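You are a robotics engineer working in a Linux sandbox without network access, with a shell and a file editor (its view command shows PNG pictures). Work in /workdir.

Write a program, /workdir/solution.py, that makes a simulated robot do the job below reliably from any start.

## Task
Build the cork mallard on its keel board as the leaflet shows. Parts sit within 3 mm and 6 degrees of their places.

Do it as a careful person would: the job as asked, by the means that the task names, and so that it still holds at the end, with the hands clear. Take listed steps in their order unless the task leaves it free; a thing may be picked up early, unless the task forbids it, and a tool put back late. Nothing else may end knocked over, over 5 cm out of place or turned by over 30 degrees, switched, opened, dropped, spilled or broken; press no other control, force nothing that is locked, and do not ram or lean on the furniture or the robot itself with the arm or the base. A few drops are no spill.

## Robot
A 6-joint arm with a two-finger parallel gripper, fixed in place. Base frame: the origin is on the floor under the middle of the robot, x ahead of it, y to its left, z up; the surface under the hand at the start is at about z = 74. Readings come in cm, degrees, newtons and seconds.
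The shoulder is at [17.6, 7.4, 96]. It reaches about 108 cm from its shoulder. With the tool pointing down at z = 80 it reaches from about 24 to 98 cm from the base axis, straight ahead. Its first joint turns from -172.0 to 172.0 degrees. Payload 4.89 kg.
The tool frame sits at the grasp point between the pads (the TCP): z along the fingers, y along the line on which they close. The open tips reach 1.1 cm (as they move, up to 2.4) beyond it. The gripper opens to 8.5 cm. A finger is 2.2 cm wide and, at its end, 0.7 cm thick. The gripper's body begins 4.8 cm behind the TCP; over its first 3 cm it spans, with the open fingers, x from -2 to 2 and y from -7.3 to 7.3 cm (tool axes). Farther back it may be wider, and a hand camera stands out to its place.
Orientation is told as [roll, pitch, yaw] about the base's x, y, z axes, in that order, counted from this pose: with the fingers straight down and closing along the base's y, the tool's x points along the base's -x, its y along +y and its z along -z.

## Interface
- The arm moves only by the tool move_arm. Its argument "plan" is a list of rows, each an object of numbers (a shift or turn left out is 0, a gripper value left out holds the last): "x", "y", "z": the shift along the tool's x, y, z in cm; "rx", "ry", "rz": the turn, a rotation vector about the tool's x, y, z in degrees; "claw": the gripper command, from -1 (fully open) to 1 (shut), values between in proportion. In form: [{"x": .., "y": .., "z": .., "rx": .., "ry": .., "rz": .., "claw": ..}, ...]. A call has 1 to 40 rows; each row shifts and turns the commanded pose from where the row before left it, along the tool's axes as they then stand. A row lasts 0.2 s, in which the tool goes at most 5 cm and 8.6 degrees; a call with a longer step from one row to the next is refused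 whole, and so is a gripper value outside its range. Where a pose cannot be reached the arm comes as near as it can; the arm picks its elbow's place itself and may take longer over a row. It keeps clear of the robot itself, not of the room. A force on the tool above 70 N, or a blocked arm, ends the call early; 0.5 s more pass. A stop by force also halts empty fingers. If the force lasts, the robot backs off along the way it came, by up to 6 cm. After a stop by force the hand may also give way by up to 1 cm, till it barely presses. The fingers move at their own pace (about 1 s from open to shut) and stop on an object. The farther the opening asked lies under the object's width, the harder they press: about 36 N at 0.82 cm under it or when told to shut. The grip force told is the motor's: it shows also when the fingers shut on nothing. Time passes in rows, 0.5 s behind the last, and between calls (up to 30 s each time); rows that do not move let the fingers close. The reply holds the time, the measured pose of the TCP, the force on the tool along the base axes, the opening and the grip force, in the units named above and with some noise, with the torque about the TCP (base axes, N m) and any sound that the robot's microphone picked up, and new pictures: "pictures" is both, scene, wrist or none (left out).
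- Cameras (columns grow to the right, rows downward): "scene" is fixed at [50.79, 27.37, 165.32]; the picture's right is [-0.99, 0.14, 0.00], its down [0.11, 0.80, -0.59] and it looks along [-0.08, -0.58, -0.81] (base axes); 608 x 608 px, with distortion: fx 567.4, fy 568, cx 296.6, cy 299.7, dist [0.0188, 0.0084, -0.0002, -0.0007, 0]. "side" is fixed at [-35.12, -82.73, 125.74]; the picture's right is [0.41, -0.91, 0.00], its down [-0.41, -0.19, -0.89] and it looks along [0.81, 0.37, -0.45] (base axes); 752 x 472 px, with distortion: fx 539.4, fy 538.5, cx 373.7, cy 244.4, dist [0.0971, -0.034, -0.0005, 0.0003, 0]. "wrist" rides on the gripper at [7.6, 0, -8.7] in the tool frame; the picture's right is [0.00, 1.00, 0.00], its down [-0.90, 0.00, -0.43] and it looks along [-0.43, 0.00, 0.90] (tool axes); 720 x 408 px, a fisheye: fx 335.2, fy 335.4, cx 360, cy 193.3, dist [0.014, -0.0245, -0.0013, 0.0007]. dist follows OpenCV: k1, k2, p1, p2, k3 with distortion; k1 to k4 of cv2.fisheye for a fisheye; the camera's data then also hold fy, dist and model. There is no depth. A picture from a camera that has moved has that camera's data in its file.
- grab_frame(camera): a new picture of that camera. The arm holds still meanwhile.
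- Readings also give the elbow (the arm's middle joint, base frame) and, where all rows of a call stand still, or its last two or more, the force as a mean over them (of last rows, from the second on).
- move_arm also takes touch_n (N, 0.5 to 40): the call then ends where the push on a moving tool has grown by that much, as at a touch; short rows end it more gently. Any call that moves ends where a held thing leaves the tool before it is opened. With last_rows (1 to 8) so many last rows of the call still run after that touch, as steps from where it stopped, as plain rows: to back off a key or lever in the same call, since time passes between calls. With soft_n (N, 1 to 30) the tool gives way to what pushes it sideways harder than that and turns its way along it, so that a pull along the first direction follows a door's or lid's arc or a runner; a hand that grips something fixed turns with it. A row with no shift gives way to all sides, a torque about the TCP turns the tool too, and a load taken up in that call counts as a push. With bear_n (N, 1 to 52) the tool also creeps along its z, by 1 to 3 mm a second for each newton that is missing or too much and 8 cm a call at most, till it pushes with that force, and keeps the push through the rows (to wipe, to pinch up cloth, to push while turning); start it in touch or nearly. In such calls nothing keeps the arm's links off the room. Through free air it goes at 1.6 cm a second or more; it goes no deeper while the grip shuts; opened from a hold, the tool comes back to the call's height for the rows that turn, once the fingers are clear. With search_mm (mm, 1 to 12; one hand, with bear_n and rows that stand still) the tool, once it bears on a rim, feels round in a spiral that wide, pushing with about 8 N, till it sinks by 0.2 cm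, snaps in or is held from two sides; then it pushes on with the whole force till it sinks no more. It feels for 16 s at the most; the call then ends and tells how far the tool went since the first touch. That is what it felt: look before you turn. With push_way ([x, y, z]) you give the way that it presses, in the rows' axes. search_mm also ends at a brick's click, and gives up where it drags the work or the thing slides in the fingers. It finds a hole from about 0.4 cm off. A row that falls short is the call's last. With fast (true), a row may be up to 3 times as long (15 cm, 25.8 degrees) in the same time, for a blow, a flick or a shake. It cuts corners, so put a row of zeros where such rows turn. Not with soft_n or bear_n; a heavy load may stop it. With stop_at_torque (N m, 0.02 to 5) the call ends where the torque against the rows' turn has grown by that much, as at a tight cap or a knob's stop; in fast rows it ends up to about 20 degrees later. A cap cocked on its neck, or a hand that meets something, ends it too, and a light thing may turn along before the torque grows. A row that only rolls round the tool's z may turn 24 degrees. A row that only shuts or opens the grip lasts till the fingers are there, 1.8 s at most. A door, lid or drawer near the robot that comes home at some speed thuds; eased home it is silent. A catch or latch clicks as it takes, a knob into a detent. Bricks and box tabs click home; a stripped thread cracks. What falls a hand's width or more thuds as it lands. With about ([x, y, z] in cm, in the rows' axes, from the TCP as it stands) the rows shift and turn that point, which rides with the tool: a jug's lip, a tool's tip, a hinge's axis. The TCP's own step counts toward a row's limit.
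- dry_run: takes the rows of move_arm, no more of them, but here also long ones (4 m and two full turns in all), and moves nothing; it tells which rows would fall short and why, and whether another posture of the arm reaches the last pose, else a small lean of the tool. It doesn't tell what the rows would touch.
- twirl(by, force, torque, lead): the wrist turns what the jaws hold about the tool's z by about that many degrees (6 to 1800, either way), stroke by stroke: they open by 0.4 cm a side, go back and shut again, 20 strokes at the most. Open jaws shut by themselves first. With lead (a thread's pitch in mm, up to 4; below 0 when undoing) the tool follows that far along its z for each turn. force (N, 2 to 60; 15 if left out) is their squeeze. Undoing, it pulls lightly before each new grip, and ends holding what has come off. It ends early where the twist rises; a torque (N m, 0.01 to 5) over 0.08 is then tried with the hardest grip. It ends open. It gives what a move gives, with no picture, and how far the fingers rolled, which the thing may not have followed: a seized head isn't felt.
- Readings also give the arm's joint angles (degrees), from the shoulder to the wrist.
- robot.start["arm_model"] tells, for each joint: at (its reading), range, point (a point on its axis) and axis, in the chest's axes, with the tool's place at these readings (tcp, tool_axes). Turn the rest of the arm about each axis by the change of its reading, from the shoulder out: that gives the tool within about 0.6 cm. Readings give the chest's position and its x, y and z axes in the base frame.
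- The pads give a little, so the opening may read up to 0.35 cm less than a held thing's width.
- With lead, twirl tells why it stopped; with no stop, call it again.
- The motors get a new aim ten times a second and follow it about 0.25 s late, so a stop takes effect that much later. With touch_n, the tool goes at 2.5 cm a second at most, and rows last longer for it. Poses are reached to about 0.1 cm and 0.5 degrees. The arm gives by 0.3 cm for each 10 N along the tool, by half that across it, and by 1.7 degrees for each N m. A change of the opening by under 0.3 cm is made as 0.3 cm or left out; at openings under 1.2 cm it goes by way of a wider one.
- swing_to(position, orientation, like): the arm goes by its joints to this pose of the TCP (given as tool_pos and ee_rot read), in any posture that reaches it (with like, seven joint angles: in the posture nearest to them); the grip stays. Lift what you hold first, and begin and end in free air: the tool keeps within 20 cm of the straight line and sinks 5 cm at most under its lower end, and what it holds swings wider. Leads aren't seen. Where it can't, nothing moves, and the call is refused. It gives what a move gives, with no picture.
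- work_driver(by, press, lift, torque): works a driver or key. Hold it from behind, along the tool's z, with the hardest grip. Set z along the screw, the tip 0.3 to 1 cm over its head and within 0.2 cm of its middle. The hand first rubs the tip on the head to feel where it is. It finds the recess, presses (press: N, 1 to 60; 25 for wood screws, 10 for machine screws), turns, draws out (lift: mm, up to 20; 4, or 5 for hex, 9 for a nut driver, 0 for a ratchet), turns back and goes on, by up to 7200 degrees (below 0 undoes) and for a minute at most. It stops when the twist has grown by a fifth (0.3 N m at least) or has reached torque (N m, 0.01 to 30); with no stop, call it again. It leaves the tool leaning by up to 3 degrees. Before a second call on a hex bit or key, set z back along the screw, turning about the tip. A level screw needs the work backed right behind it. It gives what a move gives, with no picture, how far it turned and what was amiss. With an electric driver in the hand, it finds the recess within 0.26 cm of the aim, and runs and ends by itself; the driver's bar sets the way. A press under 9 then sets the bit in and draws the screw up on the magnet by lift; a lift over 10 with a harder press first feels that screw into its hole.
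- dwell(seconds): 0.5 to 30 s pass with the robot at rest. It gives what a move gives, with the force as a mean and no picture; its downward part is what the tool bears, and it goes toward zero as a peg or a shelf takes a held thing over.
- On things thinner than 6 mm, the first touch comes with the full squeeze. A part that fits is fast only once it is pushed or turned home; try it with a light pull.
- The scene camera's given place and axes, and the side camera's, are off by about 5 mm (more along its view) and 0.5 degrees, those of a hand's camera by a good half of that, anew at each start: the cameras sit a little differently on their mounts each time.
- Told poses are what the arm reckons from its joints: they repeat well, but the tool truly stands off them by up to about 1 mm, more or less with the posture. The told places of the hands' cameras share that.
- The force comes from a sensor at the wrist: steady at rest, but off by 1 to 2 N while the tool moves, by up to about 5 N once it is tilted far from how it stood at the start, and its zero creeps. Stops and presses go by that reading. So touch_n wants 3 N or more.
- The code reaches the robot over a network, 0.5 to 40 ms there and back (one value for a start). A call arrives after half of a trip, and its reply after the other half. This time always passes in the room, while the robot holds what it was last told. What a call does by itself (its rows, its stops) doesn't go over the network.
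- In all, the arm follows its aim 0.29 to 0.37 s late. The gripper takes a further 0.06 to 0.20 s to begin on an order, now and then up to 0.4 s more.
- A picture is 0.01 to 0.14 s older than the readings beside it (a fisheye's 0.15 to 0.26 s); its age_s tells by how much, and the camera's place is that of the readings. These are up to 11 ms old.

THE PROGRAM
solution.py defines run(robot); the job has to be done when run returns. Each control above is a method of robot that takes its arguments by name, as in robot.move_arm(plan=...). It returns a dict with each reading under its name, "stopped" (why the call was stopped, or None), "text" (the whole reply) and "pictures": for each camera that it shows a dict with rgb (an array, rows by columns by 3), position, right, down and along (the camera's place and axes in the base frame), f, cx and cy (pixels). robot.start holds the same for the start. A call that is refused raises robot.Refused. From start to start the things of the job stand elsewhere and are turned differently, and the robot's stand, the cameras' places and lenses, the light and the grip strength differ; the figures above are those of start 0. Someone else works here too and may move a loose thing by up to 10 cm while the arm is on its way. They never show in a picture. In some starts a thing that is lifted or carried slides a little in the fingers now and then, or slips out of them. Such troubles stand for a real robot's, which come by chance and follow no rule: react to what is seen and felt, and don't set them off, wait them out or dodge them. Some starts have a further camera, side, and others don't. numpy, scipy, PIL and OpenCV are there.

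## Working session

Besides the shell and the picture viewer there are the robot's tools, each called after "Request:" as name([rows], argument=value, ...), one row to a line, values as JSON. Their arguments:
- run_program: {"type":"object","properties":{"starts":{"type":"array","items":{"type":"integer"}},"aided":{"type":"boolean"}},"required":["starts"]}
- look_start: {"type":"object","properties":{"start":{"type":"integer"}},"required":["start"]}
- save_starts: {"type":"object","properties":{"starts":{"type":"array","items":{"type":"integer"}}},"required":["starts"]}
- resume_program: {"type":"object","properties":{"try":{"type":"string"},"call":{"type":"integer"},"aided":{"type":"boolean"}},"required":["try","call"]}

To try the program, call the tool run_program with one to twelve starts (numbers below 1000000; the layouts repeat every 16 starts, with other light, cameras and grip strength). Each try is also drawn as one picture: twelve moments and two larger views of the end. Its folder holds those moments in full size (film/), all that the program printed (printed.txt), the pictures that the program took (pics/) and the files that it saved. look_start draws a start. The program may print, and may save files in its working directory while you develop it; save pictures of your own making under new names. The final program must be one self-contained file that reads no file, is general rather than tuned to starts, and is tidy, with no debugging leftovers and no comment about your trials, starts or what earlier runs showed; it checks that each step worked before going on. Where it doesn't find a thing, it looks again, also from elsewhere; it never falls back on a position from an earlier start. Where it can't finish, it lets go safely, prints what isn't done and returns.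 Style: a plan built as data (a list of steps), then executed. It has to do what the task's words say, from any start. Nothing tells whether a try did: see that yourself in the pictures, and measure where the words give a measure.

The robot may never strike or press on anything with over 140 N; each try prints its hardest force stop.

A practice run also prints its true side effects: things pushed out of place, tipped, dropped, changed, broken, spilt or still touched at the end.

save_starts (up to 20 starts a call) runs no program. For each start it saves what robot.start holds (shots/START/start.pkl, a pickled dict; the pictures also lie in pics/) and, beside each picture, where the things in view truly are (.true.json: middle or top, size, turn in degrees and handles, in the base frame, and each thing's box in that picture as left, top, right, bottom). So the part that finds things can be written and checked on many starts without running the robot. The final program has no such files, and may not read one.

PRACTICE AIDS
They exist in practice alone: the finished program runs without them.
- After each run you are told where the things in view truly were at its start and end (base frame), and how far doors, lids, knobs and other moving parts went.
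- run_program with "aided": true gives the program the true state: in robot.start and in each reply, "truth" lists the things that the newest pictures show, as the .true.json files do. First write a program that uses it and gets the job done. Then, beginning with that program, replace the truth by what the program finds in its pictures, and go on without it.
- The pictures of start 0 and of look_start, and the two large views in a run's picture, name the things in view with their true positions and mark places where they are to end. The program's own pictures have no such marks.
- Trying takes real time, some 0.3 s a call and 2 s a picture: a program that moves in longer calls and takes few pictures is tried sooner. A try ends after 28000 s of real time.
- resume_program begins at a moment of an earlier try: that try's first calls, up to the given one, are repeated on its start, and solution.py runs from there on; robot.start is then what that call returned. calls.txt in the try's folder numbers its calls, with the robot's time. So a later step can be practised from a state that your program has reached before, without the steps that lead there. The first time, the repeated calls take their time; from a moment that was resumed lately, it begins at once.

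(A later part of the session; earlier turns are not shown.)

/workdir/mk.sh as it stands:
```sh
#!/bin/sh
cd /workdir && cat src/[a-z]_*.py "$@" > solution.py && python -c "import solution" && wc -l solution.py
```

```bash
cd /workdir && ./mk.sh dev.py && cat dev.py | head -120; cat rep2.py mkshim.py
```

```text
2164 solution.py


# ======== development logging
import time as _time, pickle as _pickle
np.set_printoptions(suppress=True, linewidth=220, precision=2)
_T0 = _time.process_time()
def _P(T): return f'{np.round(T[:3,3],2)} {np.round(turn_of(T),1)}'
def _overlay(name, view, mount, things, screens=()):
    im = np.ascontiguousarray(np.clip(view.rgb, 0, 255).astype(np.uint8)[:, :, ::-1])
    S = 1.5
    im = cv2.resize(im, None, fx=S, fy=S, interpolation=cv2.INTER_CUBIC)
    for t in things:
        m = match_edges(view, mount, t.kind.shape, t.place, 3, screens)
        if m is None: continue
        for q, o, w in zip(m.pixels - m.offset[:, None] * m.outward, m.offset, m.weight):
            col = (0, 0, 255) if w < .1 else (0, 255, 0) if abs(o) < .7 else (255, 0, 255)
            cv2.circle(im, tuple(np.round(((q + .5) * S - .5) * 16).astype(int)), 16, col, -1, cv2.LINE_AA, 4)
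    _overlay.n += 1
    cv2.putText(im, f'{_overlay.n} {name}', (150, 30), 0, .9, (0, 255, 255), 2)
    cv2.imwrite(f'o{_overlay.n:03d}.jpg', im, [cv2.IMWRITE_JPEG_QUALITY, 85])
    return _overlay.n
_overlay.n = 0
_state = {}
_follow = Arm.follow
def follow(self, poses, **options):
    ok = _follow(self, poses, **options)
    o = self.reading
    want = poses[-1]
    if 'pictures' not in options or not ok:
        _state['calls'] = _state.get('calls', 0)
        print(f"      m{len(poses):3d} t{o['clock']:.0f} {o['tool_pos']} {o['ee_rot']} d{self.tool[:3,3]-want[:3,3]} {np.round(turn_of(self.tool@inverse(want)),1)} F{self.force} w{o['gripper_width']}",
              options or '', (o['stopped'] or '')[:60], [l for l in o['text'].split('\n') if l.startswith('heard')] or '')
    if abs(self.roll(self.tool) - o['joint angles'][6]) > 3: print('      !! roll', self.roll(self.tool), o['joint angles'])
    return ok
Arm.follow = follow
_view = Arm.view
def view(self):
    v = _view(self); _state['view'] = v
    v.raw = {k: self.reading[k] for k in ('tool_pos', 'ee_rot', 'gripper_width', 'pictures')}
    v.truth = self.reading.get('truth')
    return v
Arm.view = view
_search = Finder.search
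def _desc(r): return [f'q{a.quality:.2f} {a.middle} yaw{yaw_of(a.place):.0f} tilt{a.tilt:.0f}' for a in r]
def search(self, kind, *a, **k):
    t = _time.process_time(); _state['quiet'] = True
    r = _search(self, kind, *a, **k); _state['quiet'] = False
    n = ''
    if r and len(self.views) == 1 and self.views[0].tool is not None:
        n = [_overlay(kind.name + ' search', v, self.mount, r[:1]) for v in self.views]
    print(f'    {"search" if len(self.views) == 1 else "  stock"} {kind.name} views={len(self.views)} {_time.process_time()-t:.1f}s', _desc(r), n)
    return r
Finder.search = search
_hunt = Hunt.search
def hunt(self, cells, guess=None):
    t = _time.process_time()
    r = _hunt(self, cells, guess)
    n = [_overlay(self.kind.name + ' hunt', v, self.mount, r[:1], self.known) for v in self.views]
    _state['free'] = _state.get('free', 0) + 1
    b = self.bench
    _pickle.dump(dict(kind=self.kind.name, views=[v.raw for v in self.views], truth=[v.truth for v in self.views], mount=self.mount, top=b.top, cells=np.packbits(cells), table=np.packbits(b.cells),
                      guess=guess and guess.place, standing=[(t.kind.name, t.place) for t in b.standing], loose=[(t.kind.name, t.place, t.quality) for t in b.loose]), open(f"free{_state['free']:02d}.pkl", 'wb'))
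    u = []
    for a in r:
        if all(mismatch(self.kind, a.place, o.place) > 1 for o in u): u.append(a)
    print(f"    HUNT{_state['free']} {self.kind.name} {_time.process_time()-t:.1f}s low{r[0].heights.min()-b.top:.1f}", _desc(u[:2]), f'o{n[0]}')
    return r
Hunt.search = hunt
_refine = Finder.refine
def refine(self, kind, place, spread, **options):
    r = _refine(self, kind, place, spread, **options)
    if not _state.get('quiet'):
        n = _overlay(kind.name + ' refine', self.views[0], self.mount, [r], higher_than(r, self.screens))
        step = _state.get('step'); b = _state['builder']
        ref = b.nearest_seat(r, step) if step and step.kind is kind else place
        print(f'    refine {kind.name} q{r.quality:.2f} colour{self.colour_fit(kind, r.place[None])[0]:.2f} mid{(r.middle-apply(ref,kind.shape.middle))@ref[:3,:3]} {_P(inverse(ref) @ r.place)} o{n}')
    return r
Finder.refine = refine
_fit_shape = fit_shape
def fit_shape(*a, **k):
    f = _fit_shape(*a, **k); _state.setdefault('scores', []).append(f.score)
    if k.get('mount_spread'): print('    keel', _P(f.place), round(f.score, 2), f.mount)
    return f
def _held_log(name):
    inner = getattr(Builder, name)
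    def outer(self, *a):
        before = self.load.hold; _state['scores'] = []
        try: inner(self, *a)
        finally:
            if self.load and _state['scores']:
                held = Thing(self.load.part.kind, self.held @ self.load.bias)
                n = _overlay(held.kind.name + ' held', _state['view'], self.mount, [held], higher_than(held, self.bench.built))
                seat = self.nearest_seat(held, _state['step']); sc = _state['scores']
                piv = pose((0, 0, tip_reach(self.load.width) - self.load.depth))
                print(f"    {name[:5]} s{sc[0]:.2f}/{max(sc):.2f} change {_P(inverse(piv) @ self.load.hold @ inverse(before) @ piv)}",
                      'seat ' + _P(inverse(seat) @ self.held) if norm(held.middle - seat[:3, 3]) < 14 and name[0] == 'm' else 'bias ' + _P(self.load.bias), f'o{n}')
    setattr(Builder, name, outer)
_held_log('measure_load'); _held_log('gauge_load')
_fit = Builder.fit
def fit(self, step):
    _state['step'] = step
    print(f'== {step.kind.name} cpu {_time.process_time()-_T0:.0f}')
    return _fit(self, step)
Builder.fit = fit
def _traced(cls, name):
    inner = getattr(cls, name)
    def outer(self, *a, **k):
        t = _time.process_time(); r = inner(self, *a, **k)
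        t = _time.process_time() - t
        if name.endswith('grasp') and not _state.get('landing') or name == 'landing':
            print(f'    {name} {t:.1f}s', r and f'cost{r.cost:.2f} lean{angle_between(r.tool[:3,2],-EZ):.0f} {r.tool[:3,3]}', r and name != 'landing' and 'grip ' + _P(inverse(r.load.hold) @ DOWN) or '')
        return r
    setattr(cls, name, outer)
for _n in ('fitting_grasp', 'fetching_grasp'): _traced(Chooser, _n)
_landing = Chooser.landing
def landing(self, load):
    _state['landing'] = True
    try: return _landing(self, load)
    finally: _state['landing'] = False
Chooser.landing = landing; _traced(Chooser, 'landing')
"""Compact story of a run: drops, hunts, grasps, troubles."""
import sys,glob,re
pat=sys.argv[1]
for d in sorted(glob.glob(f'/workdir/runs/{pat}' if 'start' in pat else f'/workdir/runs/{pat}_start*'),key=lambda d:int(d.split('start')[1])):
    print('#####',d.split('/')[-1]); last=[]
    for l in open(d+'/printed.txt').read().split('\n'):
        if l.startswith('DROP'): l='DROP '+l[5:].split(' at ')[0]+' '+l.split('keel-frame')[1]
        elif l.startswith('    HUNT'): l=re.sub(r' +',' ',l.replace("'","")); l='  '+re.sub(r' (ballast|cork|tan|dark|notched|tail|neck|mallard|bill)[a-z ]* [\d.]+s','',l); l=re.sub(r'(, q[\d.]+) \[[^\]]*\]',r'\1',l)
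        elif l.startswith('    fetching') or l.startswith('    landing'): l='  '+re.sub(r' +',' ',l.split('[')[0])
        elif l.startswith((' ','==','KEEL')) or not l or l.endswith('slipped from the fingers') and last and last[-1].startswith('DROP') or 'laid ready' in l: continue
        elif l.endswith(': in its place'): l='OK '+l[:-14]
        last.append(l); print(l[:150])
"""mkshim.py RUN freeNN: writes shim.py, which restores the bench as it was at that hunt; prints the call to resume at."""
import sys,pickle,base64,re,zlib
run,n=sys.argv[1],int(sys.argv[2]); start=int(run.split('start')[1])
d=pickle.load(open(f'runs/{run}/free{n:02d}.pkl','rb'))
st=pickle.load(open(f'shots/{start}/start.pkl','rb'))
state={k:d[k] for k in ('mount','top','table','standing','loose')}
state['start']={k:st[k] for k in ('arm_model','chest position')}
blob=base64.b64encode(zlib.compress(pickle.dumps(state))).decode()
open('shim.py','w').write(f'''
import base64 as _b, zlib as _z
_S = _pickle.loads(_z.decompress(_b.b64decode("{blob}")))
def _bearings(self):
    kinds = {{k.name: k for k in (KEEL, CRADLE, STAND, *[s.kind for s in PLAN])}}
    b = self.bench; b.top = _S['top']; self.mount = _S['mount']
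    b.cells = np.unpackbits(_S['table'])[:MAP.shape[0] * MAP.shape[1]].reshape(MAP.shape[:2]) > 0
    st = [Thing(kinds[n], p, 1.0) for n, p in _S['standing']]
    b.leaflet = [t for t in st if t.kind is STAND]; b.built = [t for t in st if t.kind is not STAND]
    for t in b.built[2:]: b.wanted.remove(t.kind)
    b.loose = [Thing(kinds[n], p, q) for n, p, q in _S['loose']]
Worker.get_bearings = _bearings
_run2 = run
def run(robot):
    for k, v in _S['start'].items(): robot.start.setdefault(k, v)
    _run2(robot)
''')
t=0
for l in open(f'runs/{run}/printed.txt'):
    m=re.match(r' +m *\d+ t(\d+)',l)
    if m: t=int(m[1])
    if l.startswith(f'    HUNT{n} '): break
print([l.strip() for l in open(f'runs/{run}/calls.txt') if t<float(l.split()[1])<t+3])
```

Request:
run_program(starts=[11,12,13,14,15,32,33,34,35,36,37,38])

```text
start 11: the program ran to its end; ended at 668 s after 328 calls; force stops 0; side effects: none; picture: runs/017_start11/film.png
truly, at the start (base frame, cm): ballast weight middle [47.0, -37.9, 74.7], turned -53.0 degrees; ballast weight middle [52.3, -17.1, 74.7], turned -8.0 degrees; tan cork ring middle [25.9, -52.8, 74.9], turned -141.0 degrees; dark cork ring middle [89.7, -20.3, 74.9], turned 52.0 degrees; notched cork ring middle [40.7, -76.6, 74.9], turned 114.0 degrees; tail board middle [39.9, -33.3, 75.5], turned -165.0 degrees; cork back middle [70.9, -11.0, 75.8], turned -118.0 degrees; neck collar middle [54.7, -25.8, 74.4], turned -117.0 degrees; mallard head middle [59.5, -57.0, 76.9], turned -35.0 degrees; bill middle [70.5, -40.7, 74.9], turned -140.0 degrees; keel board middle [56.6, -41.0, 80.9], turned -135.0 degrees
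truly, at the end (base frame, cm): ballast weight middle [55.0, -42.5, 78.9], turned -157.0 degrees; ballast weight middle [58.5, -39.0, 78.9], turned 9.0 degrees; tan cork ring middle [56.6, -41.0, 79.1], turned -135.0 degrees; dark cork ring middle [56.6, -41.0, 80.8], turned -135.0 degrees; notched cork ring middle [56.7, -40.9, 82.5], turned -135.0 degrees; tail board middle [64.6, -32.9, 83.9], turned -135.0 degrees; cork back middle [56.6, -41.0, 85.2], turned -135.0 degrees; neck collar middle [51.1, -46.5, 84.7], turned -44.0 degrees; mallard head middle [50.7, -47.0, 88.1], turned -135.0 degrees; bill middle [47.8, -49.8, 88.6], turned -136.0 degrees; keel board middle [56.6, -41.0, 80.9], turned -135.0 degrees; leaflet middle [79.9, -58.8, 87.3], turned -138.0 degrees
8 0.3] o115
      m  5 t638 [46.04, -51.33, 90.21] [-0.3, 0.9, -134.9] d[-0.09  0.02 -0.15] [ 0.4 -0.4  0.2] F[ 0.5 -0.1  0.3] w2.08 {'touch_n': 6}  
      m  2 t639 [46.13, -51.37, 90.32] [-0.4, 0.0, -135.5] d[-0.07  0.01 -0.18] [ 0.3 -0.2 -0. ] F[ 1.1  0.  -0.3] w2.08 {'touch_n': 6}  
      m  8 t641 [46.84, -50.66, 90.33] [-0.4, 0.0, -135.4] d[-0.07  0.03 -0.17] [ 0.3 -0.2  0.1] F[ 0.8 -0.3 -0.2] w2.08 {'touch_n': 5}  
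    measu s0.80/0.80 change [-0.02  0.    0.03] [0.  0.3 0. ] seat [ 0.97  0.01 -0.05] [-0.1  0.2 -0.3] o116
      m  4 t644 [47.27, -50.29, 90.31] [-0.4, 0.0, -135.4] d[-0.08 -0.03 -0.19] [ 0.3 -0.2  0.1] F[ 0.3 -0.5  0. ] w2.08 {'touch_n': 6}  
      m 10 t646 [47.6, -49.96, 90.38] [-0.4, 0.0, -135.5] d[-0.38 -0.33 -0.12] [ 0.3 -0.2 -0. ] F[ 0.5 -1.8 -0.1] w2.08 {'touch_n': 4} stopped in row 8: the force on the tool changed by as much a 
    measu s0.83/0.83 change [-0.01  0.01  0.  ] [-0.   0.1  0. ] seat [-0.07  0.05 -0.  ] [-0.1  0.3 -0.3] o117
      m  2 t648 [47.6, -49.96, 90.38] [-0.4, 0.0, -135.5] d[-0.03  0.03 -0.12] [ 0.3 -0.2 -0. ] F[ 1.04 -0.8  -0.41] w3.05   
      m  4 t650 [47.58, -49.94, 96.37] [-0.3, 0.0, -135.5] d[-0.1   0.04 -0.13] [ 0.3 -0.3 -0. ] F[ 1.2 -0.7 -0.3] w3.05   
      m  2 t652 [47.58, -49.95, 96.37] [-0.3, 0.0, -135.5] d[-0.1   0.03 -0.13] [ 0.3 -0.3 -0. ] F[ 1.19 -0.63 -0.57] w8.48   
    refine bill q0.79 colour0.77 mid[-0.28  0.01  0.  ] [-0.28  0.    0.  ] [0.  0.  0.3] o118
    refine bill q0.79 colour0.77 mid[-0.26  0.01 -0.05] [-0.26  0.   -0.05] [0.1 0.  0.3] o119
bill: it isn't seen in its place
== bill cpu 72
      m  8 t655 [47.8, -49.72, 109.57] [-0.2, 0.2, -150.1] d[-0.07 -0.01 -0.14] [ 0.3 -0.1 -0.1] F[ 1.27 -0.09  0.07] w8.48   
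      m 12 t659 [47.8, -49.72, 109.55] [0.2, 0.3, -59.9] d[-0.07 -0.01 -0.16] [ 0.4 -0.   0.1] F[ 1.2 -0.8  0.3] w8.48   
      m 12 t663 [47.8, -49.73, 109.57] [0.3, -0.1, 30.1] d[-0.07 -0.02 -0.14] [0.3 0.1 0.1] F[ 0.8  0.3 -0.5] w8.48   
    refine bill q0.80 colour0.92 mid[-0.16 -0.01  0.  ] [-0.16 -0.01  0.  ] [ 0.  0. -0.] o120
    refine bill q0.88 colour0.92 mid[-0.07  0.01 -0.27] [-0.09  0.01 -0.25] [-0.2  1.1 -0. ] o121
    HUNT6 bill 2.1s low13.4 ['q0.93 [ 47.83 -49.71  88.47] yaw-135 tilt4', 'q0.88 [ 47.89 -49.63  88.05] yaw-135 tilt154'] o122
bill: in its place
      m  2 t668 [47.8, -49.73, 109.57] [0.3, -0.1, 30.1] d[-0.07 -0.02 -0.12] [0.3 0.1 0.1] F[ 0.93  0.2  -0.37] w8.48   
The mallard is built.
KEEL 56.75 -40.81 78.18 -134.79 clock 667.9 cpu 74

start 12: the program ran to its end; ended at 479 s after 256 calls; force stops 0; side effects: none; picture: runs/017_start12/film.png
truly, at the start (base frame, cm): ballast weight middle [56.1, -62.5, 74.7], turned 0.0 degrees; ballast weight middle [47.8, -34.9, 74.7], turned -109.0 degrees; tan cork ring middle [30.8, -57.5, 74.9], turned -137.0 degrees; dark cork ring middle [86.0, -20.5, 74.9], turned -138.0 degrees; notched cork ring middle [43.0, -78.9, 74.9], turned 110.0 degrees; tail board middle [43.2, -42.9, 75.5], turned 115.0 degrees; cork back middle [69.7, -14.3, 75.8], turned 63.0 degrees; neck collar middle [60.1, -28.6, 74.4], turned -45.0 degrees; mallard head middle [62.7, -65.4, 76.9], turned 65.0 degrees; bill middle [97.0, -34.7, 74.9], turned 7.0 degrees
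truly, at the end (base frame, cm): ballast weight middle [62.1, -42.5, 78.9], turned 48.0 degrees; ballast weight middle [58.6, -46.1, 78.9], turned 55.0 degrees; tan cork ring middle [60.1, -44.5, 79.1], turned -135.0 degrees; dark cork ring middle [60.2, -44.5, 80.8], turned -135.0 degrees; notched cork ring middle [60.1, -44.6, 82.5], turned -135.0 degrees; tail board middle [68.1, -36.6, 83.9], turned -135.0 degrees; cork back middle [60.1, -44.6, 85.2], turned -135.0 degrees; neck collar middle [54.6, -50.1, 84.7], turned -135.0 degrees; mallard head middle [54.2, -50.5, 88.1], turned -135.0 degrees; bill middle [51.2, -53.4, 88.6], turned -135.0 degrees; keel board middle [60.1, -44.5, 80.9], turned -135.0 degrees; leaflet middle [83.7, -65.8, 87.3], turned -132.0 degrees
 0.12  0.9  -0.44] w3.67   
      m  2 t444 [95.63, -34.78, 80.6] [-0.1, 16.0, -173.3] d[-0.11  0.08 -0.02] [ 0.1  0.  -0.2] F[ 0.8  0.4 -0.4] w3.67   
      m 10 t447 [96.75, -34.66, 76.83] [-0.1, 16.0, -173.3] d[-0.08  0.07  0.06] [ 0.1  0.  -0.2] F[-0.3  0.6 -0.3] w3.67 {'touch_n': 6}  
      m  2 t448 [96.75, -34.67, 76.84] [-0.1, 16.0, -173.3] d[-0.08  0.06  0.07] [ 0.1  0.  -0.2] F[-0.18  0.45 -0.23] w2.08   
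    gauge s0.80/0.89 change [-0.02 -0.03 -0.01] [ 0.2 -0.  -0.6] bias [0.05 0.   0.1 ] [0. 0. 0.] o83
      m 43 t460 [49.41, -55.12, 90.65] [-0.2, 16.0, 44.2] d[-0.11  0.12 -0.04] [-0.1 -0.1  0.1] F[-0.3 -0.2 -0.4] w2.08   
    measu s0.83/0.83 change [ 0.03 -0.06  0.17] [-0.3  2.2  0.7] seat [ 2.92 -0.08 -0.22] [-0.  -2.2 -0.7] o84
      m  4 t463 [50.05, -54.53, 90.65] [-0.2, 16.0, 44.2] d[-0.09  0.09 -0.04] [-0.1 -0.1  0.1] F[ 0.3 -1.4 -0.3] w2.08 {'touch_n': 6}  
      m  2 t464 [50.06, -54.63, 90.87] [-0.2, 14.0, 44.7] d[-0.06  0.09 -0.03] [-0.2  0.1 -0.1] F[-0.3  0.  -1.2] w2.08 {'touch_n': 6}  
      m  8 t466 [50.74, -53.91, 90.93] [-0.2, 14.0, 44.7] d[-0.12  0.07  0.03] [-0.2  0.1 -0.1] F[-0.2 -0.1 -0.5] w2.08 {'touch_n': 5}  
    measu s0.76/0.76 change [ 0.01  0.   -0.  ] [-0.1  1.4  0.2] seat [ 1.04 -0.01  0.03] [-0.  -1.5 -0.3] o85
      m  4 t469 [51.19, -53.42, 90.89] [-0.2, 14.0, 44.7] d[-0.14  0.09 -0.01] [-0.2  0.1 -0.1] F[-0.5 -0.4 -1.4] w2.08 {'touch_n': 6}  
      m 10 t471 [51.57, -53.07, 90.95] [-0.2, 14.0, 44.7] d[-0.37 -0.16  0.05] [-0.2  0.1 -0.1] F[-0.6 -0.3 -1.1] w2.08 {'touch_n': 4} stopped in row 9: the force on the tool changed by as much a 
    measu s0.81/0.81 change [-0.02  0.01  0.15] [-0.   0.7  0. ] seat [-0.1  -0.02 -0.11] [-0.1 -2.2 -0.4] o86
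      m  2 t473 [51.57, -53.08, 90.95] [-0.2, 14.0, 44.7] d[-0.1   0.09  0.05] [-0.2  0.1 -0.1] F[-0.32 -0.4  -0.94] w3.04   
      m  5 t475 [52.56, -52.08, 96.76] [-0.2, 14.0, 44.7] d[-0.12  0.08  0.03] [-0.2  0.1 -0.1] F[-0.1 -0.5 -1.3] w3.04   
      m  2 t477 [52.56, -52.08, 96.75] [-0.2, 14.0, 44.7] d[-0.12  0.08  0.02] [-0.2  0.1 -0.1] F[-0.25 -0.39 -1.09] w8.53   
    refine bill q0.72 colour0.82 mid[ 0.11 -0.01  0.  ] [ 0.11 -0.01  0.  ] [0.  0.  0.1] o87
    refine bill q0.80 colour0.82 mid[ 0.14 -0.01 -0.06] [ 0.11 -0.01 -0.02] [0.1 2.2 0.2] o88
bill: in its place
      m  4 t479 [52.56, -52.05, 106.05] [-0.2, 14.0, 44.7] d[-0.12  0.11  0.02] [-0.2  0.1 -0.1] F[ 0.2 -0.2 -1.1] w8.53   
The mallard is built.
KEEL 60.27 -44.47 78.23 -135.1 clock 479.1 cpu 24

start 13: the program ran to its end; ended at 520 s after 286 calls; force stops 0; side effects: none; picture: runs/017_start13/film.png
truly, at the start (base frame, cm): ballast weight middle [53.1, -38.9, 74.7], turned -44.0 degrees; ballast weight middle [58.9, -67.9, 74.7], turned -159.0 degrees; tan cork ring middle [23.7, -58.3, 74.9], turned -137.0 degrees; dark cork ring middle [87.2, -29.4, 74.9], turned 70.0 degrees; notched cork ring middle [34.4, -78.7, 74.9], turned -49.0 degrees; tail board middle [41.2, -39.5, 75.5], turned -91.0 degrees; cork back middle [72.3, -18.7, 75.8], turned 40.0 degrees; neck collar middle [58.2, -29.7, 74.4], turned -133.0 degrees; mallard head middle [53.4, -84.7, 76.9], turned 147.0 degrees; bill middle [71.4, -50.2, 74.9], turned 78.0 degrees; keel board middle [56.6, -48.1, 80.9], turned -135.0 degrees
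truly, at the end (base frame, cm): ballast weight middle [55.1, -49.6, 78.9], turned 70.0 degrees; ballast weight middle [58.6, -46.0, 78.9], turned -154.0 degrees; tan cork ring middle [56.6, -48.0, 79.1], turned -135.0 degrees; dark cork ring middle [56.7, -48.1, 80.8], turned -135.0 degrees; notched cork ring middle [56.6, -48.1, 82.5], turned -135.0 degrees; tail board middle [64.6, -40.1, 83.9], turned -135.0 degrees; cork back middle [56.6, -48.1, 85.2], turned -135.0 degrees; neck collar middle [51.1, -53.6, 84.7], turned -135.0 degrees; mallard head middle [50.8, -54.1, 88.1], turned -135.0 degrees; bill middle [47.9, -56.9, 88.6], turned -135.0 degrees; keel board middle [56.6, -48.0, 80.9], turned -135.0 degrees; leaflet middle [79.1, -69.9, 87.3], turned -133.0 degrees
76.61] grip [1.6  0.   2.71] [  0.  -0. 180.]
      m  2 t489 [71.2, -50.78, 82.61] [0.3, 7.8, -102.2] d[-0.06  0.03 -0.01] [-0.3 -0.2  0.1] F[-0.27 -0.2   0.82] w3.67   
      m  3 t490 [71.47, -49.84, 80.55] [0.1, -0.3, -101.6] d[ 0.02 -0.   -0.06] [-0.3 -0.   0.2] F[-0.2 -0.2  0.6] w3.67   
      m  9 t492 [71.43, -49.84, 76.61] [0.1, -0.3, -101.6] d[-0.02 -0.   -0.  ] [-0.3 -0.   0.2] F[-0.2 -0.3  0.8] w3.67 {'touch_n': 6}  
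      m  2 t494 [71.43, -49.84, 76.62] [0.1, -0.3, -101.6] d[-0.02 -0.    0.01] [-0.3 -0.   0.2] F[-0.25 -0.41  0.75] w2.08   
    gauge s0.73/0.74 change [-0.02 -0.02  0.  ] [-0.   0.  -0.3] bias [-0.    0.    0.03] [-0.   0.6 -0. ] o91
      m 33 t503 [45.61, -59.22, 90.43] [-0.1, -0.1, 45.5] d[-0.03 -0.01 -0.04] [-0.3 -0.  -0. ] F[-0.3 -0.4  0.9] w2.08   
    measu s0.69/0.69 change [ 0.    0.03 -0.05] [ 0.   0.2 -0.1] seat [ 2.84 -0.04 -0.  ] [ 0.2 -0.4  0. ] o92
      m  4 t506 [46.24, -58.6, 90.41] [-0.1, -0.1, 45.5] d[ 0.02  0.02 -0.06] [-0.3 -0.  -0. ] F[-0.5 -0.9  0.5] w2.08 {'touch_n': 6}  
      m  8 t508 [46.86, -57.91, 90.48] [-0.1, -0.1, 45.5] d[-0.07 -0.01  0.01] [-0.3 -0.  -0. ] F[-0.4 -0.9  0.5] w2.08 {'touch_n': 5}  
    measu s0.87/0.87 change [0.   0.02 0.03] [ 0.1  1.  -0.1] seat [ 1.05 -0.08 -0.01] [ 0.3 -1.4  0.1] o93
      m  4 t510 [47.36, -57.4, 90.46] [-0.1, -0.1, 45.5] d[-0.04  0.01 -0.01] [-0.3 -0.  -0. ] F[-0.5 -0.4  0.4] w2.08 {'touch_n': 6}  
      m 10 t512 [47.68, -57.1, 90.51] [-0.1, -0.1, 45.5] d[-0.29 -0.27  0.04] [-0.3 -0.  -0. ] F[-0.8 -1.5  0.5] w2.08 {'touch_n': 4} stopped in row 8: the force on the tool changed by as much a 
    measu s0.85/0.85 change [ 0.01  0.   -0.  ] [0.  0.6 0. ] seat [-0.09 -0.06  0.  ] [ 0.3 -2.1  0.1] o94
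      m  2 t515 [47.67, -57.09, 90.4] [-0.1, -0.1, 45.5] d[-0.02  0.02 -0.07] [-0.3 -0.  -0. ] F[-0.26 -0.73  0.67] w3.05   
      m  4 t516 [47.67, -57.11, 96.48] [-0.1, -0.1, 45.5] d[-0.01  0.03  0.01] [-0.3 -0.  -0. ] F[-0.3 -0.8  0.4] w3.05   
      m  2 t518 [47.68, -57.11, 96.48] [-0.1, -0.1, 45.5] d[0.   0.03 0.01] [-0.3 -0.  -0. ] F[-0.49 -0.62  0.5 ] w8.53   
    refine bill q0.73 colour0.73 mid[ 0.04 -0.02  0.  ] [ 0.04 -0.02  0.  ] [0.  0.  0.1] o95
    refine bill q0.74 colour0.72 mid[ 0.   -0.03 -0.06] [ 0.   -0.04 -0.06] [0.1 0.  0.4] o96
bill: in its place
      m  4 t520 [47.68, -57.05, 106.0] [-0.1, -0.1, 45.5] d[ 0.    0.09 -0.02] [-0.3 -0.  -0. ] F[-0.5 -0.3  0.3] w8.53   
The mallard is built.
KEEL 56.73 -47.91 78.22 -134.59 clock 520.3 cpu 26

start 14: the program ran to its end; ended at 775 s after 402 calls; force stops 0; side effects: none; picture: runs/017_start14/film.png
truly, at the start (base frame, cm): ballast weight middle [40.8, -44.2, 74.7], turned 156.0 degrees; ballast weight middle [26.9, -47.3, 74.7], turned -46.0 degrees; tan cork ring middle [12.4, -72.5, 74.9], turned -150.0 degrees; dark cork ring middle [85.0, -47.1, 74.9], turned -53.0 degrees; notched cork ring middle [27.1, -85.8, 74.9], turned -131.0 degrees; tail board middle [30.5, -53.5, 75.5], turned -156.0 degrees; cork back middle [57.4, -23.7, 75.8], turned -130.0 degrees; neck collar middle [44.8, -37.4, 74.4], turned -174.0 degrees; mallard head middle [57.8, -69.5, 76.9], turned 103.0 degrees; bill middle [71.2, -51.4, 74.9], turned -49.0 degrees
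truly, at the end (base frame, cm): ballast weight middle [48.1, -56.7, 78.9], turned -13.0 degrees; ballast weight middle [51.6, -53.2, 78.9], turned -33.0 degrees; tan cork ring middle [49.6, -55.2, 79.1], turned -135.0 degrees; dark cork ring middle [49.6, -55.1, 80.8], turned -135.0 degrees; notched cork ring middle [49.6, -55.2, 82.5], turned -135.0 degrees; tail board middle [57.6, -47.2, 83.9], turned -135.0 degrees; cork back middle [49.6, -55.1, 85.2], turned -135.0 degrees; neck collar middle [44.0, -60.7, 84.7], turned -44.0 degrees; mallard head middle [43.7, -61.2, 88.1], turned -135.0 degrees; bill middle [40.8, -64.0, 88.6], turned -135.0 degrees; keel board middle [49.6, -55.1, 80.9], turned -135.0 degrees; leaflet middle [70.7, -80.3, 87.3], turned -130.0 degrees
0.96 0.26 0.21] [-0.3  0.6  0. ] o135
      m  4 t734 [40.69, -64.27, 90.38] [-0.6, -1.8, -134.8] d[-0.03  0.03  0.13] [-0.3  0.8 -0.5] F[-1.  -1.  -0.1] w2.08 {'touch_n': 6}  
      m 10 t736 [40.94, -63.95, 90.43] [-0.5, -1.9, -134.9] d[-0.37 -0.23  0.18] [-0.4  0.8 -0.6] F[-2.1 -1.5  1.9] w2.08 {'touch_n': 4} stopped in row 8: the force on the tool changed by as much a 
    measu s0.82/0.82 change [-0.01 -0.02  0.02] [0.  0.2 0.1] seat [-0.06  0.17  0.24] [-0.2  0.6 -0. ] o136
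      m  2 t739 [40.93, -63.95, 90.33] [-0.5, -1.9, -134.9] d[-0.07  0.07  0.08] [-0.4  0.8 -0.6] F[-1.18 -0.89  0.55] w3.05   
      m  5 t740 [41.08, -63.84, 96.37] [-0.5, -1.9, -134.9] d[-0.02  0.12  0.13] [-0.4  0.8 -0.6] F[-1.2 -0.2  0.6] w3.05   
      m  2 t742 [41.08, -63.84, 96.36] [-0.5, -1.8, -134.9] d[-0.02  0.12  0.12] [-0.4  0.7 -0.6] F[-1.2  -0.09  0.59] w8.53   
    refine bill q0.76 colour0.77 mid[-0.24  0.17  0.  ] [-0.24  0.16  0.  ] [0.  0.  0.2] o137
    refine bill q0.77 colour0.77 mid[-0.2   0.17 -0.05] [-0.21  0.16 -0.05] [-0.   0.1  0.3] o138
bill: it isn't seen in its place
== bill cpu 50
      m  8 t746 [41.13, -63.68, 109.78] [-0.5, -1.0, -120.7] d[0.23 0.26 0.16] [-0.6  0.9 -0.7] F[-1.21 -0.29  0.61] w8.53   
      m 13 t750 [41.07, -63.84, 109.71] [0.4, -0.4, 149.4] d[0.17 0.1  0.09] [-0.1  0.5 -0.6] F[-0.8 -0.6  0.6] w8.53   
      m 23 t756 [41.06, -63.82, 109.75] [-0.3, 0.3, -30.3] d[0.16 0.12 0.13] [-0.1  0.4 -0.3] F[-0.8 -0.7  0.6] w8.53   
    refine bill q0.71 colour0.92 mid[-0.1   0.17  0.  ] [-0.1   0.19  0.  ] [ 0.  0. -1.] o139
    refine bill q0.86 colour0.92 mid[ 0.01  0.19 -0.29] [-0.04  0.21 -0.24] [ 0.1  2.6 -0.6] o140
    HUNT6 bill 2.0s low13.3 ['q0.90 [ 40.84 -64.03  88.33] yaw-136 tilt6', 'q0.84 [ 40.95 -63.93  87.92] yaw-136 tilt154'] o141
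      m  8 t762 [40.89, -63.94, 97.22] [-0.3, 0.3, -30.4] d[0.05 0.09 0.07] [-0.1  0.4 -0.4] F[-0.92 -0.66  0.2 ] w8.53   
      m 12 t766 [40.9, -63.95, 97.22] [-0.4, -0.5, -120.3] d[0.06 0.08 0.07] [-0.2  0.6 -0.3] F[-0.9 -0.3 -0.1] w8.53   
      m 12 t771 [40.9, -63.96, 97.24] [0.6, -0.1, 149.6] d[0.06 0.07 0.09] [-0.5  0.4 -0.4] F[-0.5 -0.9  0.6] w8.53   
    HUNT7 bill 2.2s low13.5 ['q0.94 [ 40.85 -63.97  88.43] yaw-136 tilt4', 'q0.87 [ 40.96 -63.88  87.99] yaw-135 tilt157'] o144
bill: in its place
      m  3 t775 [40.91, -63.86, 106.03] [0.6, -0.1, 149.6] d[0.07 0.17 0.14] [-0.5  0.4 -0.4] F[-0.4 -1.1  0.3] w8.53   
The mallard is built.
KEEL 49.73 -54.97 78.09 -135.27 clock 775.3 cpu 56

start 15: the program ran to its end; ended at 497 s after 254 calls; force stops 0; side effects: none; picture: runs/017_start15/film.png
truly, at the start (base frame, cm): ballast weight middle [48.8, -35.5, 74.7], turned 42.0 degrees; ballast weight middle [69.2, -36.3, 74.7], turned -124.0 degrees; tan cork ring middle [17.1, -62.5, 74.9], turned -140.0 degrees; dark cork ring middle [84.8, -28.9, 74.9], turned 117.0 degrees; notched cork ring middle [37.0, -79.8, 74.9], turned 149.0 degrees; tail board middle [36.4, -43.4, 75.5], turned -26.0 degrees; cork back middle [59.6, -15.1, 75.8], turned 45.0 degrees; neck collar middle [73.8, -44.2, 74.4], turned 18.0 degrees; mallard head middle [43.1, -63.0, 76.9], turned 0.0 degrees; bill middle [64.5, -29.1, 74.9], turned -162.0 degrees; keel board middle [53.0, -44.5, 80.9], turned -135.0 degrees
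truly, at the end (base frame, cm): ballast weight middle [51.6, -46.0, 78.9], turned -48.0 degrees; ballast weight middle [55.1, -42.5, 78.9], turned -126.0 degrees; tan cork ring middle [53.0, -44.5, 79.1], turned -135.0 degrees; dark cork ring middle [53.0, -44.5, 80.8], turned -135.0 degrees; notched cork ring middle [53.1, -44.5, 82.5], turned -135.0 degrees; tail board middle [61.1, -36.5, 83.9], turned -134.0 degrees; cork back middle [53.1, -44.5, 85.2], turned -135.0 degrees; neck collar middle [47.6, -50.0, 84.7], turned 45.0 degrees; mallard head middle [47.2, -50.5, 88.1], turned -135.0 degrees; bill middle [44.3, -53.3, 88.6], turned -134.0 degrees; keel board middle [53.1, -44.5, 80.9], turned -135.0 degrees; leaflet middle [75.4, -67.3, 87.3], turned -139.0 degrees
1  0.  -0. ] F[ 0.04 -1.02 -0.05] w3.72   
      m  2 t465 [65.68, -28.61, 80.65] [0.1, 16.0, 17.6] d[-0.05  0.06  0.02] [0.1 0.  0.2] F[ 0.3 -0.7  0.2] w3.72   
      m  9 t468 [64.63, -28.89, 76.8] [0.0, 16.0, 17.6] d[-0.05  0.11  0.02] [-0.   0.   0.2] F[ 0.4 -0.9  0.2] w3.72 {'touch_n': 6}  
      m  2 t469 [64.63, -28.9, 76.81] [0.1, 16.0, 17.6] d[-0.05  0.1   0.03] [0.1 0.  0.2] F[ 0.35 -0.99  0.13] w2.08   
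    gauge s0.83/0.89 change [-0.02  0.11 -0.  ] [-0.4 -0.   1.3] bias [ 0.03 -0.    0.09] [ 0.   0.  -0.1] o85
      m 26 t477 [42.43, -55.16, 90.7] [0.2, 16.2, 47.1] d[-0.02  0.02  0.04] [-0.1  0.2  0.1] F[ 0.2 -0.4  0.2] w2.08   
    measu s0.91/0.91 change [-0.03  0.03  0.01] [-0.   0.7 -0.1] seat [ 2.8  -0.07  0.01] [-0.1 -0.9  0.2] o86
      m  4 t480 [42.99, -54.55, 90.71] [0.2, 16.2, 47.1] d[-0.02  0.07  0.05] [-0.1  0.2  0.1] F[ 0.  -0.5 -0.7] w2.08 {'touch_n': 6}  
      m  2 t481 [43.02, -54.68, 90.7] [-0.2, 15.1, 47.0] d[-0.02  0.02  0.06] [-0.1 -0.1  0.3] F[ 0.  -0.4 -0.3] w2.08 {'touch_n': 6}  
      m  8 t483 [43.74, -53.9, 90.7] [-0.2, 15.1, 47.0] d[-0.03  0.06  0.06] [-0.1 -0.1  0.3] F[ 0.1 -0.7 -0.7] w2.08 {'touch_n': 5}  
    measu s0.81/0.81 change [ 0.   -0.02  0.04] [ 0.   0.9 -0.1] seat [ 0.96  0.01 -0.06] [ 0.3 -0.7  0.3] o87
      m  3 t486 [44.13, -53.48, 90.7] [-0.2, 15.1, 47.0] d[-0.07  0.06  0.06] [-0.1 -0.1  0.3] F[-0.2 -0.8 -0.7] w2.08 {'touch_n': 6}  
      m 10 t488 [44.48, -53.1, 90.75] [-0.2, 15.4, 46.9] d[-0.33 -0.18  0.11] [-0.3  0.1  0.2] F[-0.5 -1.4 -0.6] w2.08 {'touch_n': 4} stopped in row 10: the force on the tool changed by as much  
    measu s0.83/0.83 change [-0.04 -0.    0.07] [ 0.   0.2 -0.1] seat [-0.13 -0.01 -0.1 ] [ 0.3 -1.2  0.2] o88
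      m  2 t490 [44.48, -53.11, 90.74] [-0.2, 15.4, 46.9] d[-0.07  0.06  0.1 ] [-0.3  0.1  0.2] F[-0.06 -0.69 -0.59] w3.09   
      m  4 t492 [45.55, -51.9, 96.52] [-0.2, 15.4, 46.9] d[-0.07  0.13  0.09] [-0.3  0.1  0.2] F[-0.3 -0.6 -0.5] w3.09   
      m  2 t494 [45.53, -51.91, 96.52] [-0.2, 15.4, 46.9] d[-0.09  0.12  0.09] [-0.3  0.1  0.2] F[ 0.1  -0.5  -0.63] w8.53   
    refine bill q0.75 colour0.82 mid[0.04 0.   0.  ] [0.04 0.01 0.  ] [ 0.   0.  -0.1] o89
    refine bill q0.81 colour0.82 mid[ 0.03  0.   -0.1 ] [ 0.01 -0.   -0.06] [-0.1  1.7  0.1] o90
bill: in its place
      m  4 t497 [45.61, -51.83, 106.09] [-0.2, 15.4, 47.0] d[-0.01  0.2   0.05] [-0.3  0.1  0.3] F[ 0.2 -0.4 -1. ] w8.53   
The mallard is built.
KEEL 53.25 -44.33 78.24 -135.03 clock 496.7 cpu 25

start 32: the program ran to its end; ended at 538 s after 270 calls; force stops 0; side effects: none; picture: runs/017_start32/film.png
truly, at the start (base frame, cm): ballast weight middle [62.9, -28.4, 74.7], turned -105.0 degrees; ballast weight middle [37.1, -39.1, 74.7], turned 10.0 degrees; tan cork ring middle [17.7, -57.4, 74.9], turned -135.0 degrees; dark cork ring middle [79.8, -26.0, 74.9], turned -133.0 degrees; notched cork ring middle [33.2, -72.1, 74.9], turned 154.0 degrees; tail board middle [47.0, -31.0, 75.5], turned -7.0 degrees; cork back middle [64.0, -13.1, 75.8], turned -127.0 degrees; neck collar middle [71.0, -42.5, 74.4], turned 29.0 degrees; mallard head middle [68.5, -50.8, 76.9], turned 54.0 degrees; bill middle [55.8, -62.7, 74.9], turned -140.0 degrees
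truly, at the end (base frame, cm): ballast weight middle [51.6, -46.0, 78.9], turned 81.0 degrees; ballast weight middle [55.0, -42.6, 78.9], turned 9.0 degrees; tan cork ring middle [53.1, -44.5, 79.1], turned -135.0 degrees; dark cork ring middle [53.1, -44.6, 80.8], turned -135.0 degrees; notched cork ring middle [53.0, -44.5, 82.5], turned -135.0 degrees; tail board middle [61.1, -36.5, 83.9], turned -135.0 degrees; cork back middle [53.1, -44.5, 85.2], turned -135.0 degrees; neck collar middle [47.6, -49.9, 84.7], turned -45.0 degrees; mallard head middle [47.1, -50.5, 88.1], turned -135.0 degrees; bill middle [44.2, -53.2, 88.6], turned -135.0 degrees; keel board middle [53.1, -44.5, 80.9], turned -135.0 degrees; leaflet middle [76.8, -66.6, 87.3], turned -139.0 degrees
 0.2, 40.6] d[ 0.14 -0.   -0.03] [-0.3  0.   0.5] F[ 0.19 -0.19  1.49] w3.68   
      m  2 t508 [55.75, -62.83, 80.59] [-0.2, 0.2, 40.6] d[0.14 0.01 0.01] [-0.3  0.   0.3] F[0.  0.1 1.1] w3.68   
      m 10 t510 [55.78, -62.84, 76.64] [-0.2, 0.2, 40.6] d[ 0.17 -0.    0.06] [-0.3  0.   0.3] F[ 0.8 -0.6  0.9] w3.68 {'touch_n': 6}  
      m  2 t512 [55.78, -62.84, 76.65] [-0.2, 0.2, 40.6] d[ 0.17 -0.    0.07] [-0.3  0.   0.3] F[ 0.59 -0.38  1.15] w2.09   
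    gauge s0.75/0.76 change [-0.05 -0.08  0.  ] [ 0.  -0.  -0.4] bias [-0.01  0.    0.01] [ 0.   0.7 -0. ] o97
      m 17 t518 [42.11, -55.44, 90.53] [-0.3, 0.1, 44.1] d[ 0.07 -0.04  0.03] [-0.  -0.1  0.1] F[0.3 0.1 1. ] w2.09   
    measu s0.73/0.73 change [ 0.01 -0.03 -0.07] [ 0.   0.6 -0.2] seat [2.8  0.1  0.09] [ 0.1 -0.5  0.3] o98
      m  4 t521 [42.68, -54.92, 90.54] [-0.3, 0.1, 44.1] d[ 0.07 -0.07  0.04] [-0.  -0.1  0.1] F[ 0.2 -0.4  0.1] w2.09 {'touch_n': 6}  
      m  2 t522 [42.56, -54.87, 90.45] [0.1, -0.2, 44.1] d[ 0.05 -0.1   0.05] [0.1 0.2 0.3] F[0.  0.2 1.7] w2.09 {'touch_n': 6}  
      m  9 t524 [43.41, -54.04, 90.45] [0.1, -0.2, 44.1] d[ 0.11 -0.05  0.05] [0.1 0.2 0.3] F[-0.2 -0.5  0.8] w2.09 {'touch_n': 5}  
    measu s0.90/0.90 change [0.02 0.01 0.06] [ 0.   1.3 -0. ] seat [ 0.91 -0.03 -0.08] [-0.3 -1.5  0.3] o99
      m  3 t527 [43.73, -53.7, 90.42] [0.1, -0.2, 44.1] d[ 0.04 -0.08  0.02] [0.1 0.2 0.3] F[ 0.2 -0.2  0.7] w2.09 {'touch_n': 6}  
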